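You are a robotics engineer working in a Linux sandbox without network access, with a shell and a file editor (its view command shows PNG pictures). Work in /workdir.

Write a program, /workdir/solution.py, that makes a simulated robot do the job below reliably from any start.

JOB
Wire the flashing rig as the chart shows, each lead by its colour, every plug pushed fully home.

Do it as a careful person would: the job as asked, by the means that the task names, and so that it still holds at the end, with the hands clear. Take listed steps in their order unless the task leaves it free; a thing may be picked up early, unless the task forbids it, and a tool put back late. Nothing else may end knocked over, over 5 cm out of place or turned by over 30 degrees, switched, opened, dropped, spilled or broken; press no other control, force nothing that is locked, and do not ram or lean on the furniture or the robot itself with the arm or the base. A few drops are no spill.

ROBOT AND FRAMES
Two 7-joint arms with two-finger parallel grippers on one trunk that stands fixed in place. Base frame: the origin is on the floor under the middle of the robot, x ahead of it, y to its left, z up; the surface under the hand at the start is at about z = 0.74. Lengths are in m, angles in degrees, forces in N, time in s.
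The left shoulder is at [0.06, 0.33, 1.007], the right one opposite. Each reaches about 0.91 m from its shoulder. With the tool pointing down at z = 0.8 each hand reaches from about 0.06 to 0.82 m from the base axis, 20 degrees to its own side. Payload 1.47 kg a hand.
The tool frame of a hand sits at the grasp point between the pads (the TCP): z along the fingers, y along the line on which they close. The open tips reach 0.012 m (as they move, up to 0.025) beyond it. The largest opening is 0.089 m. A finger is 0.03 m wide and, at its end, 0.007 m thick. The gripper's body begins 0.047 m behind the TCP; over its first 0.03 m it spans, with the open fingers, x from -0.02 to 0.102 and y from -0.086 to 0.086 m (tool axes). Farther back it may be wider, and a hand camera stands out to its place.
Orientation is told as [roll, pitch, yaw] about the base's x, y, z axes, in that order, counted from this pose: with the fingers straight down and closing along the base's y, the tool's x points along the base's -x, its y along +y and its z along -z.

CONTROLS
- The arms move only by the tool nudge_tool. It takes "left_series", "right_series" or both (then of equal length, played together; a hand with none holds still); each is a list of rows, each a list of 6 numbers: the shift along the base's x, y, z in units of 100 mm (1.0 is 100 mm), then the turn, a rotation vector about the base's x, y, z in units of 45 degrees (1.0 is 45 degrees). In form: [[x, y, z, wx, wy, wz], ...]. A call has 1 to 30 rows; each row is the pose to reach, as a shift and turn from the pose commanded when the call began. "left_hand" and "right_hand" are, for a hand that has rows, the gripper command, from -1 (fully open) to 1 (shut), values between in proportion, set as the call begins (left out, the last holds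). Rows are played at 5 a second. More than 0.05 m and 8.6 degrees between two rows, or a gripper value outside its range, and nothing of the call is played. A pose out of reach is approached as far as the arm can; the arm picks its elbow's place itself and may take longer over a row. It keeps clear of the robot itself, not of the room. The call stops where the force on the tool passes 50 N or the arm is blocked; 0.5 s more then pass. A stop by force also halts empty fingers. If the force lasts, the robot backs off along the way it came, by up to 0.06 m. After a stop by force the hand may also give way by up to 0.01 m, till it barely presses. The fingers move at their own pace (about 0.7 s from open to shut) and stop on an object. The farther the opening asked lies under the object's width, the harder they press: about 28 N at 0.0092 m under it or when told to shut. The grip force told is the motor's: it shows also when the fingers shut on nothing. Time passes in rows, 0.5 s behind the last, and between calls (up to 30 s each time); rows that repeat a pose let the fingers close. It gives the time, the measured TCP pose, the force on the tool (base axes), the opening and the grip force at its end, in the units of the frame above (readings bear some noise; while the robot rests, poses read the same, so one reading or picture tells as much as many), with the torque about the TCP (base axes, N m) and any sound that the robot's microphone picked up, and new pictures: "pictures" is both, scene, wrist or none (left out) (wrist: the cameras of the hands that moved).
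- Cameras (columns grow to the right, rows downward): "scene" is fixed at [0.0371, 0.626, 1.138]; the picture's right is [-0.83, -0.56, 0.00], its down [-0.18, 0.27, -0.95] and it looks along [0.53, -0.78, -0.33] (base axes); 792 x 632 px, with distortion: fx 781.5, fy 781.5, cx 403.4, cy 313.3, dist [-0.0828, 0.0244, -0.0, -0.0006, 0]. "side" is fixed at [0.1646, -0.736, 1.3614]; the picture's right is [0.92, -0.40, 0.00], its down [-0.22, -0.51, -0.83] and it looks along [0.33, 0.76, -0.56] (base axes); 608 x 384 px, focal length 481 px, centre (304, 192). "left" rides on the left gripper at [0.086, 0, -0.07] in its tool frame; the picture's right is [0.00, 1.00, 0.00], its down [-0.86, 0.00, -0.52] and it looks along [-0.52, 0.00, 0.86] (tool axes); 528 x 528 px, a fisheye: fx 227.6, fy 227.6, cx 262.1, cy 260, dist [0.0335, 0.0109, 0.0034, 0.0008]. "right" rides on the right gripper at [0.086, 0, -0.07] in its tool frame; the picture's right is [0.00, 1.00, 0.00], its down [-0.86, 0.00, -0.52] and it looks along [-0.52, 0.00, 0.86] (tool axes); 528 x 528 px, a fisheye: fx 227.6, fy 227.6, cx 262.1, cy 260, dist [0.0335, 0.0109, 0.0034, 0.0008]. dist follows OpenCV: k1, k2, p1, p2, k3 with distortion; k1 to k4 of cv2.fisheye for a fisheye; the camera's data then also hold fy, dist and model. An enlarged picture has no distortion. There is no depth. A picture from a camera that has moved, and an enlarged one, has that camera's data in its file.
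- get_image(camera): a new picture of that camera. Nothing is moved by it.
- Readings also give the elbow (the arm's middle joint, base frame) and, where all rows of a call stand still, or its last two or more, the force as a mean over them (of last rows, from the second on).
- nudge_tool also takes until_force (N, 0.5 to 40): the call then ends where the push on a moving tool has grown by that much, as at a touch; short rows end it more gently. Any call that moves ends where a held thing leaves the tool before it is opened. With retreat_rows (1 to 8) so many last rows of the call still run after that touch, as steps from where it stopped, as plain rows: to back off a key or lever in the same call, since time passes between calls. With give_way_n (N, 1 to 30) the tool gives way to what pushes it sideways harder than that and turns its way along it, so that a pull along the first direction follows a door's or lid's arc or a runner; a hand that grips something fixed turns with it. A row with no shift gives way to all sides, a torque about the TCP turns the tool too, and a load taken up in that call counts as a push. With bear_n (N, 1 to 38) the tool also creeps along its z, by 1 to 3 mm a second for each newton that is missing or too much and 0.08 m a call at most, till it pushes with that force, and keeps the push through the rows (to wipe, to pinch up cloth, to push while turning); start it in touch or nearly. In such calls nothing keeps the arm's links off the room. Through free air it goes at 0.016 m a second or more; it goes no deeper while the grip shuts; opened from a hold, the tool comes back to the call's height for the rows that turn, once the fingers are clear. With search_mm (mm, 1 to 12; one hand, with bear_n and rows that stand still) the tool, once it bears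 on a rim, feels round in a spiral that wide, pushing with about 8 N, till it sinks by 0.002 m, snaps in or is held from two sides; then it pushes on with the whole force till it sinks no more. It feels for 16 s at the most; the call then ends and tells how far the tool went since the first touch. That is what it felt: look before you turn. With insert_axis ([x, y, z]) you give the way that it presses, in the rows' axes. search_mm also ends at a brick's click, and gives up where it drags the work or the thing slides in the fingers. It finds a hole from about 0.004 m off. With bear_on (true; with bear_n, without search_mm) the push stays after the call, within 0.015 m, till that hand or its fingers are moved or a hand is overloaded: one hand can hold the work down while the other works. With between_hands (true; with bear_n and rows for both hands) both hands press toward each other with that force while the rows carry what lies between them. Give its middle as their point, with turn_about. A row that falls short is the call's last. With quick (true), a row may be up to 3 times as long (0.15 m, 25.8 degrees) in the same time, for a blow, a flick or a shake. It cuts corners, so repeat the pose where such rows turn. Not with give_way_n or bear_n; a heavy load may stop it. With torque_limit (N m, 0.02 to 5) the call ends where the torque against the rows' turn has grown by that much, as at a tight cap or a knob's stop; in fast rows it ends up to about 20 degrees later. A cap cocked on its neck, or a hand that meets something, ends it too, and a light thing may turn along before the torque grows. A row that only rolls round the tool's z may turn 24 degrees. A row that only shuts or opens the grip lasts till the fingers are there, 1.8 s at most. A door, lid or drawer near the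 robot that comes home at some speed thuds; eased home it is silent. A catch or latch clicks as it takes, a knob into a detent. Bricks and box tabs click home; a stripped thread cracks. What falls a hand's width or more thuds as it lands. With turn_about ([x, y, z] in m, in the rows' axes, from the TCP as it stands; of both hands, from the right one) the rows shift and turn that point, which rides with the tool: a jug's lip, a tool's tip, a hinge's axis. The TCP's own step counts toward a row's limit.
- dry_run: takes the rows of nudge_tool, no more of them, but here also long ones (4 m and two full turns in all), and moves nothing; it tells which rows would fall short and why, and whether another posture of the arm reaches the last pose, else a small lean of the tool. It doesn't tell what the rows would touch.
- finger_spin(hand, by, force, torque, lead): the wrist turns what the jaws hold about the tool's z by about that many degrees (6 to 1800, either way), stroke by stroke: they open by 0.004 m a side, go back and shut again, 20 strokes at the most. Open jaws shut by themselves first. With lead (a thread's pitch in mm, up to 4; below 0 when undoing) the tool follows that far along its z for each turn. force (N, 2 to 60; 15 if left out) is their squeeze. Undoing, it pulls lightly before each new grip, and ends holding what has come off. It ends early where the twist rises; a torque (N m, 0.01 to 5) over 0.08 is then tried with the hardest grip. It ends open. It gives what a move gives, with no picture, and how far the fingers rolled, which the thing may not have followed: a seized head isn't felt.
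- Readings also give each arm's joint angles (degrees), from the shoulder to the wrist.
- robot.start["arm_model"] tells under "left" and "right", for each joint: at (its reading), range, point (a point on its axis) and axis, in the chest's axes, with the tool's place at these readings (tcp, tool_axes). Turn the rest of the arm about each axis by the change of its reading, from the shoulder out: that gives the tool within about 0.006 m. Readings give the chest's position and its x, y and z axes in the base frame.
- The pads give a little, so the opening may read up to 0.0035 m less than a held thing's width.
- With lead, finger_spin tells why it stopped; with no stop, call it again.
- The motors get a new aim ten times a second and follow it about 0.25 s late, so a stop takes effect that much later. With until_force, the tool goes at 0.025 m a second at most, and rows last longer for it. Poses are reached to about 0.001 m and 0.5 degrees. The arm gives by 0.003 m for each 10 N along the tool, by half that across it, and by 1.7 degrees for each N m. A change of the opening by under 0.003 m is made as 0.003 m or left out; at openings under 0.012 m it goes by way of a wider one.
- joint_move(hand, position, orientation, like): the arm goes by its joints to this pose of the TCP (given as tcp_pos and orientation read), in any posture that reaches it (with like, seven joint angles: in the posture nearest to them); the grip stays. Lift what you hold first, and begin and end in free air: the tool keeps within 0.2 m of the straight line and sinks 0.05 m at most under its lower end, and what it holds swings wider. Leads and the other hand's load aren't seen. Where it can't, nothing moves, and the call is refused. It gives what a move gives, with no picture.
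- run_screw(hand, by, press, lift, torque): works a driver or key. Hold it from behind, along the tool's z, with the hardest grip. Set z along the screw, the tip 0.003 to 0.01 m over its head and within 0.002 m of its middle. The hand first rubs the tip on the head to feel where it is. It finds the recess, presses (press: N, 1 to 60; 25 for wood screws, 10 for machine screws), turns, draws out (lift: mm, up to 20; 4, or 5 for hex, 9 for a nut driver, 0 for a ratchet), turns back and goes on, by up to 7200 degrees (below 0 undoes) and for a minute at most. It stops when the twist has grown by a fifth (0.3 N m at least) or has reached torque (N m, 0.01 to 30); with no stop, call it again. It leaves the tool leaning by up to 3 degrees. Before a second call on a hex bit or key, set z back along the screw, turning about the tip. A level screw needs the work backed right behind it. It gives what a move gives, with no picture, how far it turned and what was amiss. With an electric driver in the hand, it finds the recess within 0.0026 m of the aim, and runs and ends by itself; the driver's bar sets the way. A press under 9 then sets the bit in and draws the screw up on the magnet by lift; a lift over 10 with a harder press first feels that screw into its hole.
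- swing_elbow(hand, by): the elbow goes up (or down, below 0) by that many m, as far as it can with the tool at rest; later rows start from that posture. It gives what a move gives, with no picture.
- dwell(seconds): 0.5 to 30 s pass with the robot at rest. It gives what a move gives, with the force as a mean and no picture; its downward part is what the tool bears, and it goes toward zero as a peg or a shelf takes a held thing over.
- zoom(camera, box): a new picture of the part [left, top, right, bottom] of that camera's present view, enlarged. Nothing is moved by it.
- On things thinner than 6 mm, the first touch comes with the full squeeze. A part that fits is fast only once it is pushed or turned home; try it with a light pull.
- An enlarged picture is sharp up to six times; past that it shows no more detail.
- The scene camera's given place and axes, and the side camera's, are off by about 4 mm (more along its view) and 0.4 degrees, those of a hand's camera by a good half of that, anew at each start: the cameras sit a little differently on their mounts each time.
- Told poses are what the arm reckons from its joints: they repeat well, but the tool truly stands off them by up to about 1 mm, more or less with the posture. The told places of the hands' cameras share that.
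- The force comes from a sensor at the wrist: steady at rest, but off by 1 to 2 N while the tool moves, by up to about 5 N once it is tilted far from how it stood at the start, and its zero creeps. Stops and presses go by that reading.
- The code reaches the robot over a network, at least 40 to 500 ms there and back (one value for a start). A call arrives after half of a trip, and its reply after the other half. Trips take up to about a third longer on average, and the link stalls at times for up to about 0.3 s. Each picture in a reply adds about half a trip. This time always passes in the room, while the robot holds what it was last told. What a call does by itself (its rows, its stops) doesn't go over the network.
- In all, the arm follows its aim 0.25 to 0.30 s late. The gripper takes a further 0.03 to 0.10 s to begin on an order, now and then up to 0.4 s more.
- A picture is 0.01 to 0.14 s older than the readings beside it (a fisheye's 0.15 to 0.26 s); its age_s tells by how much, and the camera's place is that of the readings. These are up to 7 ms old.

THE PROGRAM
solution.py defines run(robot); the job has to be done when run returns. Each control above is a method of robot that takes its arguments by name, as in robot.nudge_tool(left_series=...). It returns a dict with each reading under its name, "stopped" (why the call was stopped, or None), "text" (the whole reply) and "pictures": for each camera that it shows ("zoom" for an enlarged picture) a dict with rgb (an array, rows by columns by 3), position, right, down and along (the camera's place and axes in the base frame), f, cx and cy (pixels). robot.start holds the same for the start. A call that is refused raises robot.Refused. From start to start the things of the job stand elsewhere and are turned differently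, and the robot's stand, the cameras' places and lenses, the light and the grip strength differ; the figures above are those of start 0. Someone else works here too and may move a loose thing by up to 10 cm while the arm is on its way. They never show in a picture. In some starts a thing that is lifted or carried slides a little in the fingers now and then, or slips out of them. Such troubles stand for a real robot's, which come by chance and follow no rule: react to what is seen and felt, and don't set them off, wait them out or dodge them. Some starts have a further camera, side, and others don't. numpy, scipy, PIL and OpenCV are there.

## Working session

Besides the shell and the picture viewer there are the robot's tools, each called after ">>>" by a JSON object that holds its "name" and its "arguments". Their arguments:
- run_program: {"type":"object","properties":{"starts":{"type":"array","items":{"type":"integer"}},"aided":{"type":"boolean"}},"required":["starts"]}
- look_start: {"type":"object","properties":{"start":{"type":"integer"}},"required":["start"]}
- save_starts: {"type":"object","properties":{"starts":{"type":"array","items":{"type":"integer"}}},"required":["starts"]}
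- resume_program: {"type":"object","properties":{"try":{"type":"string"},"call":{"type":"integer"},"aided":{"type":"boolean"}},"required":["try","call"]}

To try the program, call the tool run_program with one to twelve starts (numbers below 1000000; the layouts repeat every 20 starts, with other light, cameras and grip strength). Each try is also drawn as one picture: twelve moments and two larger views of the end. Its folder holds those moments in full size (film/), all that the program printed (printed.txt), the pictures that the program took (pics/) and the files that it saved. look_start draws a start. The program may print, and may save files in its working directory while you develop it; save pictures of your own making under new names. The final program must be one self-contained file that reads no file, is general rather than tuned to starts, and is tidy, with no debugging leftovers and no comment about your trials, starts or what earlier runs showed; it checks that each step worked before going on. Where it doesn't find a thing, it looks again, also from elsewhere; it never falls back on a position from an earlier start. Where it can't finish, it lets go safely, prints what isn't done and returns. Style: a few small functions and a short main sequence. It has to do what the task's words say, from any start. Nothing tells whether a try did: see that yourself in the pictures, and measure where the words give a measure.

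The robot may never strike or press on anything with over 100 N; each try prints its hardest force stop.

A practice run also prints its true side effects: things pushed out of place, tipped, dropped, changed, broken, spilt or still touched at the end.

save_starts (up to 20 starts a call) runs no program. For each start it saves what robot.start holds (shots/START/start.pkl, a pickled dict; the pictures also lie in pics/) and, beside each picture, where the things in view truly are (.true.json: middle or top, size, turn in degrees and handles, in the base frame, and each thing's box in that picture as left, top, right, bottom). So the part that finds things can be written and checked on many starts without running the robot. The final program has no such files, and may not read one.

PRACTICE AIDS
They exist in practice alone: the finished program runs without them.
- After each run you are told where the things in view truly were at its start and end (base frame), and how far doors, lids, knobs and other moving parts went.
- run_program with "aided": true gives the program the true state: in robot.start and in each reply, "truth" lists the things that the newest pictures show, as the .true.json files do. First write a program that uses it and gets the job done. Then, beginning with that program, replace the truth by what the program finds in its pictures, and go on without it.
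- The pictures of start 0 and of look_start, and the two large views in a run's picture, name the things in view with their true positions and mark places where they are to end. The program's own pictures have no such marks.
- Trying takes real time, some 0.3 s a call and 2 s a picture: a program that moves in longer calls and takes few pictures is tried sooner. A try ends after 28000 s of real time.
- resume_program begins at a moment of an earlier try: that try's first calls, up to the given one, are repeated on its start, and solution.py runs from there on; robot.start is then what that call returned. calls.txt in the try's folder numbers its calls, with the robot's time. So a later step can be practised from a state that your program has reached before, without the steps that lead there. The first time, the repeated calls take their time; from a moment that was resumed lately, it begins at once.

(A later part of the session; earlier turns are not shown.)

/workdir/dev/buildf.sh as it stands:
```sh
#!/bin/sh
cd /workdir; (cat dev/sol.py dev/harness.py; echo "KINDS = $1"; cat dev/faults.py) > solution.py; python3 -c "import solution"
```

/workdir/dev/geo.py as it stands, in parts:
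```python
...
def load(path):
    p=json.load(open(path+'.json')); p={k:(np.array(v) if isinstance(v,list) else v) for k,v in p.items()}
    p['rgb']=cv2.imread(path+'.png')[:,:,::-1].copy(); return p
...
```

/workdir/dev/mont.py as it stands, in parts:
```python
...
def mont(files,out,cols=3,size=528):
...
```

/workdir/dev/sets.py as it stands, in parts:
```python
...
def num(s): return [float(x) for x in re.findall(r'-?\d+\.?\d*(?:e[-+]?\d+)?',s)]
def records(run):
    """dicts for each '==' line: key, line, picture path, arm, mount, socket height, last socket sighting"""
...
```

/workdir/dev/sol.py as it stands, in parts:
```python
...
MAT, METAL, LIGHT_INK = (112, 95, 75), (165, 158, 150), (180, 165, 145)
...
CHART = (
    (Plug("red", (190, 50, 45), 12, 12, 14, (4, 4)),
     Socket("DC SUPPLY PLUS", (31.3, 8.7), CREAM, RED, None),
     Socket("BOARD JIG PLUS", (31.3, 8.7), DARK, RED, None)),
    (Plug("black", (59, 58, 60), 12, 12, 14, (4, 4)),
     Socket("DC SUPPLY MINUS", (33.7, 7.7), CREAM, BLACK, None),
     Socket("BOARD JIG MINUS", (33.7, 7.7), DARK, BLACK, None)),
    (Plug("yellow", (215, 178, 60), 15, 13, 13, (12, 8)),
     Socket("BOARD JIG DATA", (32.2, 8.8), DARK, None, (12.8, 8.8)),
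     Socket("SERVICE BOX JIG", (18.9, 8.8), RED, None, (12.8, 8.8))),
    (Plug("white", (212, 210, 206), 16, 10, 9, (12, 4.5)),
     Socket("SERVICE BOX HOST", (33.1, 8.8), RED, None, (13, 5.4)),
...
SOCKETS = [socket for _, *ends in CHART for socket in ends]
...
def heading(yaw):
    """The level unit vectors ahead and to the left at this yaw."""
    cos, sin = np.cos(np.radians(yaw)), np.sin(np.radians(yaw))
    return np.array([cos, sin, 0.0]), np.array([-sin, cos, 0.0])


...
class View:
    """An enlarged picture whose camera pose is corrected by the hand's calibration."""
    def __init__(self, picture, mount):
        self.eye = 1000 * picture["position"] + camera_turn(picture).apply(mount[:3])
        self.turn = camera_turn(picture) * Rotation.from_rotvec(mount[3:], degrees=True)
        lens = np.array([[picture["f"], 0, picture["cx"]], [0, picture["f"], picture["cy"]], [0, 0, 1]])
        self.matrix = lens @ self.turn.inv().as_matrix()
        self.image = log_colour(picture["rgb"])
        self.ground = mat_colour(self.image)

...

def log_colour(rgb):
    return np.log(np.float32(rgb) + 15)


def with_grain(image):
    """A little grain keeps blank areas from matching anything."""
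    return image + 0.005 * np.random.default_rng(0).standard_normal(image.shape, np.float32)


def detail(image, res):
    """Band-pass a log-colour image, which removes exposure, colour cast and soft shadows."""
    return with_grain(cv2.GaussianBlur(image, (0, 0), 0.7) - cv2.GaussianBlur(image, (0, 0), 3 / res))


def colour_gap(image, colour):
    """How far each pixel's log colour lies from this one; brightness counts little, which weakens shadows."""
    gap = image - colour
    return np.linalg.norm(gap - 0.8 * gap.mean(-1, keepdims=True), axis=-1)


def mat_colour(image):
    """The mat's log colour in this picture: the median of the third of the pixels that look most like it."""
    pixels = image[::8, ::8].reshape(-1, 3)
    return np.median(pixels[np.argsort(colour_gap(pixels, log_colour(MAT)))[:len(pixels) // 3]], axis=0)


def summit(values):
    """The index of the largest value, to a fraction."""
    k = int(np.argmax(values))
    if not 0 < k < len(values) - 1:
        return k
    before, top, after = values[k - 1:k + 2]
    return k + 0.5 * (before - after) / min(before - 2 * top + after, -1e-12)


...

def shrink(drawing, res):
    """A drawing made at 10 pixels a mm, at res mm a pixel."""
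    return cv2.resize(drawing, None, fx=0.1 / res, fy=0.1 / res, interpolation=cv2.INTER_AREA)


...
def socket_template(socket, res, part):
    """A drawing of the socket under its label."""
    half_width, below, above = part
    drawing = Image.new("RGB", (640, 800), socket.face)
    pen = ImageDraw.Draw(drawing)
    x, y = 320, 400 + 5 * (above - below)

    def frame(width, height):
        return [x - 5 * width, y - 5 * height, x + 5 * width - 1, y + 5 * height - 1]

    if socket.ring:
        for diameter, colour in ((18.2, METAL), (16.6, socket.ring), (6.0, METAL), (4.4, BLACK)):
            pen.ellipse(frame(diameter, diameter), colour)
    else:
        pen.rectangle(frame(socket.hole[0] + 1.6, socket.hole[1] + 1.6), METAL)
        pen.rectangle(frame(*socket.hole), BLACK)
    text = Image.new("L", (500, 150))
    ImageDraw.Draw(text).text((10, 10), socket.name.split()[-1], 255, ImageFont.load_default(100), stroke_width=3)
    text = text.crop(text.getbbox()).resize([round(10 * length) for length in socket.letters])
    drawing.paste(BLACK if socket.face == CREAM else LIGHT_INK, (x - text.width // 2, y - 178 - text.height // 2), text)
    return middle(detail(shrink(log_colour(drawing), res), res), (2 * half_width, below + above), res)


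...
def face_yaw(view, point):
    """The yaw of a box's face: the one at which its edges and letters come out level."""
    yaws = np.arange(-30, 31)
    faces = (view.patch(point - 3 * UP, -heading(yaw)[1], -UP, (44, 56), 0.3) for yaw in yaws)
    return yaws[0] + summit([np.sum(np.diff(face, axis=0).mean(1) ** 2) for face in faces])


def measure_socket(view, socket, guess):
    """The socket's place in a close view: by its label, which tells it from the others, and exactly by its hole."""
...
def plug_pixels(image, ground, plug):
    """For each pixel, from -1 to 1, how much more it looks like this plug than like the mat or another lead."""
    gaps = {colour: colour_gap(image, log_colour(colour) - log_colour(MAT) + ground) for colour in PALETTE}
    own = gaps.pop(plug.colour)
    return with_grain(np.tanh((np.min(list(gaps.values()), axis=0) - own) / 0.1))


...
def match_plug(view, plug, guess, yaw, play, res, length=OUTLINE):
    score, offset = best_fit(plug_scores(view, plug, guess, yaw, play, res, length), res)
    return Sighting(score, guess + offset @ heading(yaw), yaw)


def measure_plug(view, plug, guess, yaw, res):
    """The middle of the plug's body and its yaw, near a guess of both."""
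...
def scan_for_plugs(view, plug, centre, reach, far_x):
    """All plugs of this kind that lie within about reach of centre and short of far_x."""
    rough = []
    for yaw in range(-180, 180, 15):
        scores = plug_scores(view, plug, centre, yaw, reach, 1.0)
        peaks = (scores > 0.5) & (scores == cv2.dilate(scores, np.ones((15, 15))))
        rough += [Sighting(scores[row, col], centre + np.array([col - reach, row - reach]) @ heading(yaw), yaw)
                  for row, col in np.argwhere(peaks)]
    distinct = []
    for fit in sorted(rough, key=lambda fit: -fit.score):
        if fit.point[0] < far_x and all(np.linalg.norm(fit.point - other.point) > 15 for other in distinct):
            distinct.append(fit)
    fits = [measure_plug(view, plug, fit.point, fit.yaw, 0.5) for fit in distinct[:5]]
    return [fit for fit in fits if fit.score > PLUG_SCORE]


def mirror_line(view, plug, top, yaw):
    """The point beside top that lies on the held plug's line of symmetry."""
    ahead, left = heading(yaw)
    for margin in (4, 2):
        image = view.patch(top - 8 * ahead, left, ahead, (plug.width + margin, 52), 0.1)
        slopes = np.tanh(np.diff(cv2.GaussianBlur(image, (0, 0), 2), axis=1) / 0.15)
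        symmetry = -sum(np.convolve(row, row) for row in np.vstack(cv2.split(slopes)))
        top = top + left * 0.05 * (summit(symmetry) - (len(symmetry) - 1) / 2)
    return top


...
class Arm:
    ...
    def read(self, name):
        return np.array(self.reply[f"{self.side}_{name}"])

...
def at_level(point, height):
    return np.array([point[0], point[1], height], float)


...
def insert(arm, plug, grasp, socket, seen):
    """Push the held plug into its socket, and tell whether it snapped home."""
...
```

```bash
cd /workdir; cat > tmp/p2.py <<'E'
import sys,re; sys.path.insert(0,'dev')
from sets import *; from mont import *; from sol import *
P={p.name:p for p,*_ in CHART}
R=[r for r in records('runs/018_start34') if r['key']=='inspect_socket' and r['conn']==['black','BOARD JIG MINUS']]
R=[R[1],R[7]]+[r for r in records('runs/018_start31') if r['key']=='scan_for_plugs' and r['conn']==['black','BOARD JIG MINUS']][1:2]+[r for r in records('runs/016_start29') if r['key']=='stays_in' and r['conn'][0]=='black'][:1]
top=[];mid=[];bot=[]
for r in R:
    p=load(r['path']); v=View(p,np.zeros(6)); print(np.exp(v.ground)-15)
    g=np.uint8(255*(p['rgb'][:,:,::-1]/255.)**0.6); top.append(g)
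    mid.append(cv2.cvtColor(np.uint8(np.clip(127+127*plug_pixels(v.image,v.ground,P['black']),0,255)),cv2.COLOR_GRAY2BGR))
    f=cv2.GaussianBlur(np.float32(p['rgb']),(0,0),1.5)+2; h=np.log(f[...,2]/f[...,0]); g0=np.exp(v.ground)-15; h0=np.log(g0[2]/g0[0])
    bot.append(cv2.cvtColor(np.uint8(np.clip(60+400*(h-h0),0,255)),cv2.COLOR_GRAY2BGR))
mont(top+mid+bot,'tmp/m.png',4,340)
E
python3 tmp/p2.py
```

```text
[99.00001 86.99999 68.99999]
[113.       98.00001  75.99999]
[110.99999   96.999985  79.      ]
[112.00003   96.999985  79.      ]
```

View /workdir/tmp/m.png

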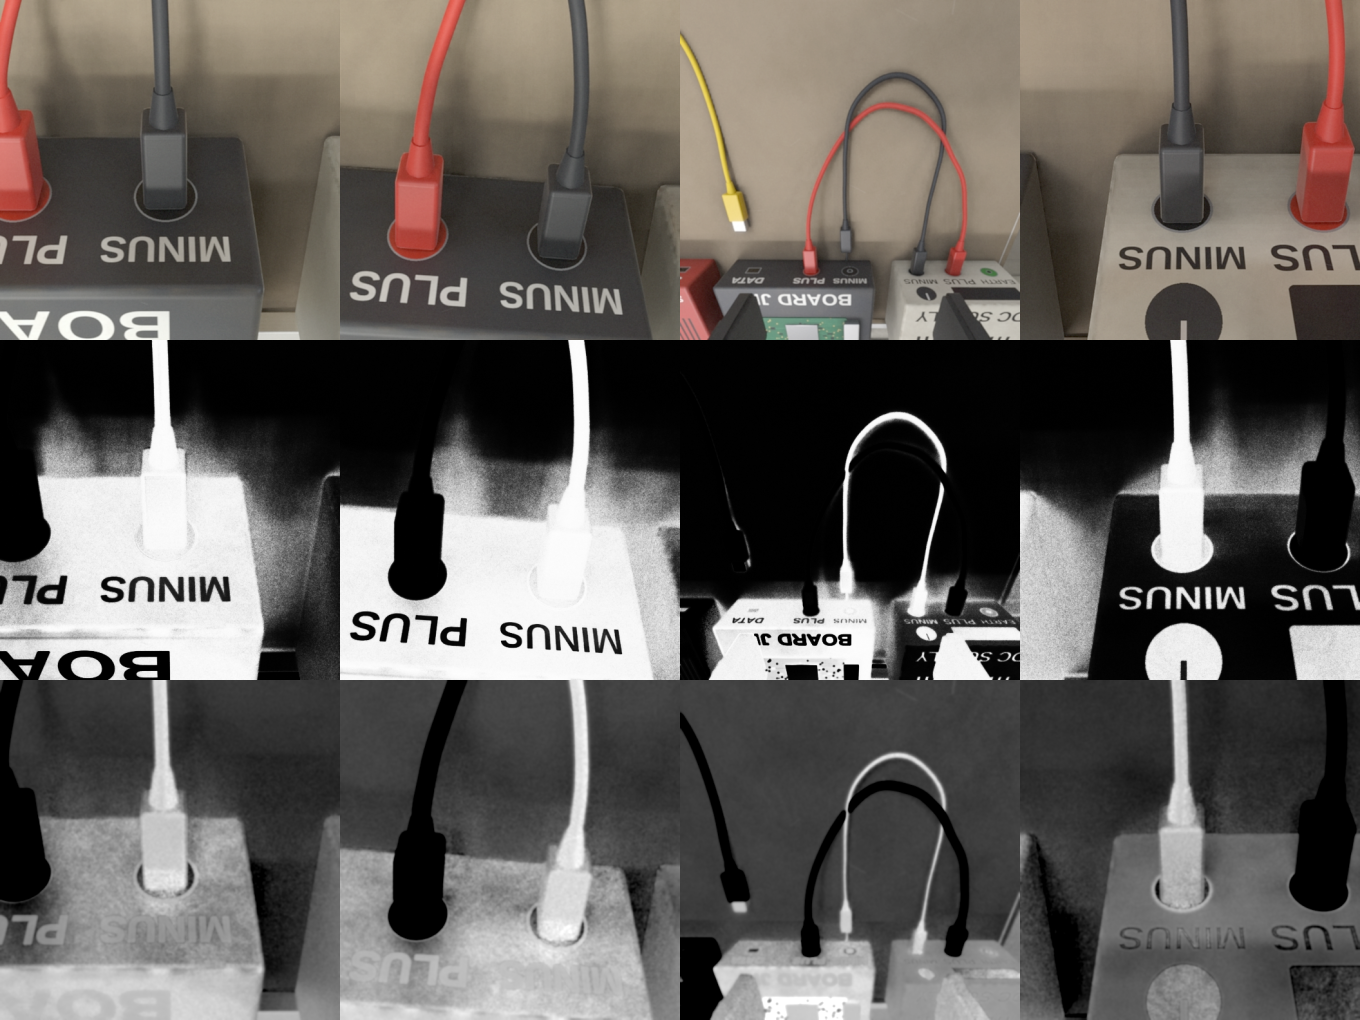

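```bash
cd /workdir; cp dev/sol.py dev/sol_v2.py; python3 - <<'E'
s=open('dev/sol.py').read()
def rep(a,b,new):
    global s
    i=s.index(a); j=s.index(b,i) if b else len(s); s=s[:i]+new+s[j:]
s=s.replace('self.image = log_colour(picture["rgb"])','self.image = np.float32(picture["rgb"])')
rep('def log_colour','def with_grain','')
rep('def detail','def summit','''def detail(image, res):
    """Band-pass an image's logarithm, which removes exposure, colour cast and soft shadows."""
    image = np.log(image + 15)
    return with_grain(cv2.GaussianBlur(image, (0, 0), 0.7) - cv2.GaussianBlur(image, (0, 0), 3 / res))


def colour_gap(image, colour):
    """How unlike this colour each pixel is; brightness counts little, so that shadows hardly matter."""
    gap = np.log((image + 3) / np.float32(np.add(colour, 3)))
    return np.linalg.norm(gap - 0.9 * gap.mean(-1, keepdims=True), axis=-1)


def mat_colour(image):
    """The mat's colour in this picture: the median of the third of the pixels that look most like it."""
    pixels = image[::8, ::8].reshape(-1, 3)
    return np.median(pixels[np.argsort(colour_gap(pixels, MAT))[:len(pixels) // 3]], axis=0)


''')
s=s.replace('shrink(log_colour(drawing), res)','shrink(drawing, res)').replace('return cv2.resize(drawing, None','return cv2.resize(np.float32(drawing), None')
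s=s.replace('colour_gap(image, log_colour(colour) - log_colour(MAT) + ground)','colour_gap(image, colour * ground / MAT)')
s=s.replace('slopes = np.tanh(np.diff(cv2.GaussianBlur(image, (0, 0), 2), axis=1) / 0.15)','slopes = np.tanh(np.diff(cv2.GaussianBlur(np.log(image + 15), (0, 0), 2), axis=1) / 0.15)')
s=s.replace('np.diff(face, axis=0).mean(1)','np.diff(np.log(face + 15), axis=0).mean(1)')
s=s.replace('for yaw in range(-180, 180, 15):','for yaw in range(-75, 76, 15):')
s=s.replace('(190, 50, 45), 12','(185, 50, 45), 12').replace('(59, 58, 60), 12','(60, 59, 59), 12').replace('(212, 210, 206), 16','(210, 205, 197), 16').replace('(215, 178, 60), 15','(210, 175, 62), 15')
open('dev/sol.py','w').write(s)
E
cat > tmp/t16.py <<'E'
import sys; sys.path.insert(0,'dev')
from sets import *; import sol; from sol import *
from multiprocessing import Pool
from collections import defaultdict
cv2.setNumThreads(1)
sol.PLUG_SCORE=0.5
P={p.name:p for p,*_ in CHART}; S={s.name:s for s in SOCKETS}
def job(r):
    plug=P[r['conn'][0]]; socket=S[r['conn'][1]]; view=View(load(r['path']),r['mount']); v=num(r['line'])
    if r['key']=='scan_for_plugs':
        centre=at_level(r['place']-[20,0,0],r['H']-26+plug.height/2)
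        fits=scan_for_plugs(view,plug,centre,125,r['seen'][0][0]-15)
        old=[np.array(v[i+1:i+4]) for i in range(0,len(v),5) if v[i]>0.85]
        good=[f.score for f in fits if any(np.linalg.norm(f.point-o)<5 for o in old)]; bad=[f for f in fits if not any(np.linalg.norm(f.point-o)<5 for o in old)]
        return ('scan',plug.name),[min(good+[1]),len(old)-len(good),max([f.score for f in bad]+[0])],r,bad
    if r['key']=='find_plug':
        pt=np.array(v[1:4]); f=measure_plug(view,plug,pt+[1,1,0],v[4]+2,0.25)
        return ('close',plug.name),[f.score,*(np.array(heading(v[4]))@(f.point-pt)),f.yaw-v[4]],r,None
    if r['key']=='inspect_socket':
        pt=np.array(v[1:4]); label,hole=measure_socket(view,socket,pt+[3,-3,0]); ahead,left=heading(label.yaw)
        body=match_plug(view,plug,label.point-20*ahead,label.yaw,12,0.25,length=22)
        if 'None' in r['line']: return ('empty',socket.name),[label.score,hole.score,body.score,*(hole.point-pt)[:2],label.yaw-v[4]],r,None
        return ('full',socket.name),[label.score,hole.score,body.score,(label.point-body.point)@ahead-14,(label.point-body.point)@left],r,None
if __name__=='__main__':
    R=[r for run in sys.argv[1:] for r in records(run) if r['key'] in('scan_for_plugs','find_plug','inspect_socket') and r['line'][0]=='=']
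    O=defaultdict(list)
    with Pool(2) as p:
        for k,a,r,bad in p.map(job,R):
            O[k].append(a)
            if bad and bad[0].score>0.66: print(r['path'],k,[(round(float(f.score),2),f.point.round().tolist(),round(f.yaw)) for f in bad])
    for k in sorted(O):
        a=np.array(O[k]); print(k[0],k[1].ljust(17),len(a),' | '.join(f"{lo:.2f} {hi:.2f}" for lo,hi in zip(a.min(0),a.max(0))))
E
time python3 tmp/t16.py runs/017_*
```

```text
runs/017_start23/pics/152_zoom ('scan', 'black') [(0.76, [478.0, 44.0, 751.0], -10)]
runs/017_start23/pics/353_zoom ('scan', 'white') [(0.82, [475.0, -231.0, 749.0], -1)]
runs/017_start25/pics/149_zoom ('scan', 'black') [(0.75, [482.0, 34.0, 752.0], -10)]
runs/017_start25/pics/384_zoom ('scan', 'white') [(0.83, [485.0, -244.0, 750.0], -1)]
runs/017_start27/pics/157_zoom ('scan', 'black') [(0.7, [387.0, 36.0, 753.0], -10)]
runs/017_start27/pics/365_zoom ('scan', 'white') [(0.8, [386.0, -242.0, 750.0], -2)]
runs/017_start28/pics/153_zoom ('scan', 'black') [(0.73, [534.0, 46.0, 752.0], -10)]
runs/017_start28/pics/354_zoom ('scan', 'white') [(0.79, [535.0, -231.0, 751.0], -2)]
runs/017_start30/pics/149_zoom ('scan', 'black') [(0.78, [379.0, 95.0, 752.0], -10)]
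runs/017_start30/pics/348_zoom ('scan', 'white') [(0.8, [379.0, -181.0, 751.0], -1)]
close black             13 0.95 0.97 | -0.08 0.08 | -0.12 0.12 | 0.05 0.46
close red               12 0.96 0.97 | -0.08 0.13 | -0.05 0.07 | -0.11 0.06
close white             12 0.94 0.97 | -0.19 0.03 | -0.01 0.11 | -0.11 0.13
close yellow            12 0.93 0.95 | -0.17 0.01 | -0.02 0.14 | -0.36 0.07
empty BOARD JIG DATA    6 0.89 0.90 | 0.94 0.96 | 0.03 0.03 | -0.08 0.07 | -0.03 0.05 | -0.06 0.03
empty BOARD JIG MINUS   7 0.88 0.90 | 0.87 0.92 | 0.27 0.40 | -0.08 0.06 | -0.04 0.03 | -0.05 0.04
empty BOARD JIG PLUS    6 0.94 0.96 | 0.90 0.92 | 0.03 0.03 | -0.06 0.02 | -0.04 0.01 | -0.03 0.03
empty COMPUTER TOOL     6 0.94 0.95 | 0.93 0.95 | 0.25 0.33 | -0.07 0.06 | -0.04 0.03 | -0.01 0.06
empty DC SUPPLY MINUS   6 0.88 0.88 | 0.94 0.94 | 0.30 0.45 | -0.08 0.06 | -0.03 0.02 | -0.05 0.05
empty DC SUPPLY PLUS    6 0.94 0.95 | 0.91 0.92 | 0.03 0.03 | -0.06 0.07 | -0.05 0.03 | -0.05 0.03
empty SERVICE BOX HOST  6 0.89 0.92 | 0.96 0.97 | 0.16 0.28 | -0.07 0.07 | -0.04 0.03 | -0.04 0.06
empty SERVICE BOX JIG   6 0.87 0.89 | 0.93 0.97 | 0.05 0.07 | -0.11 0.02 | -0.03 0.05 | -0.03 0.03
full BOARD JIG DATA    12 0.89 0.90 | 0.19 0.22 | 0.96 0.97 | -1.16 -0.37 | -0.86 -0.10
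full BOARD JIG MINUS   12 0.88 0.90 | 0.44 0.56 | 0.89 0.92 | -1.36 -0.02 | 0.18 0.81
full BOARD JIG PLUS    12 0.94 0.96 | 0.51 0.58 | 0.97 0.97 | -1.51 -0.45 | -0.49 -0.08
full COMPUTER TOOL     12 0.94 0.96 | 0.11 0.17 | 0.97 0.97 | -1.56 -0.24 | 0.15 0.53
full DC SUPPLY MINUS   12 0.87 0.88 | 0.61 0.64 | 0.92 0.94 | -6.00 -1.37 | 0.43 0.80
full DC SUPPLY PLUS    12 0.95 0.95 | 0.53 0.55 | 0.97 0.97 | -1.69 -0.62 | -0.18 0.32
full SERVICE BOX HOST  12 0.88 0.92 | 0.16 0.18 | 0.97 0.98 | -1.28 -0.19 | -0.21 0.12
full SERVICE BOX JIG   12 0.87 0.89 | 0.08 0.12 | 0.96 0.97 | -1.12 -0.26 | 0.71 1.20
scan black             13 0.87 0.94 | 0.00 0.00 | 0.00 0.78
scan red               12 0.94 0.96 | 0.00 0.00 | 0.00 0.52
scan white             12 0.87 0.96 | 0.00 0.00 | 0.00 0.83
scan yellow            12 0.89 0.92 | 0.00 0.00 | 0.00 0.51
real	0m49.842s
user	1m1.415s
sys	0m0.521s
```

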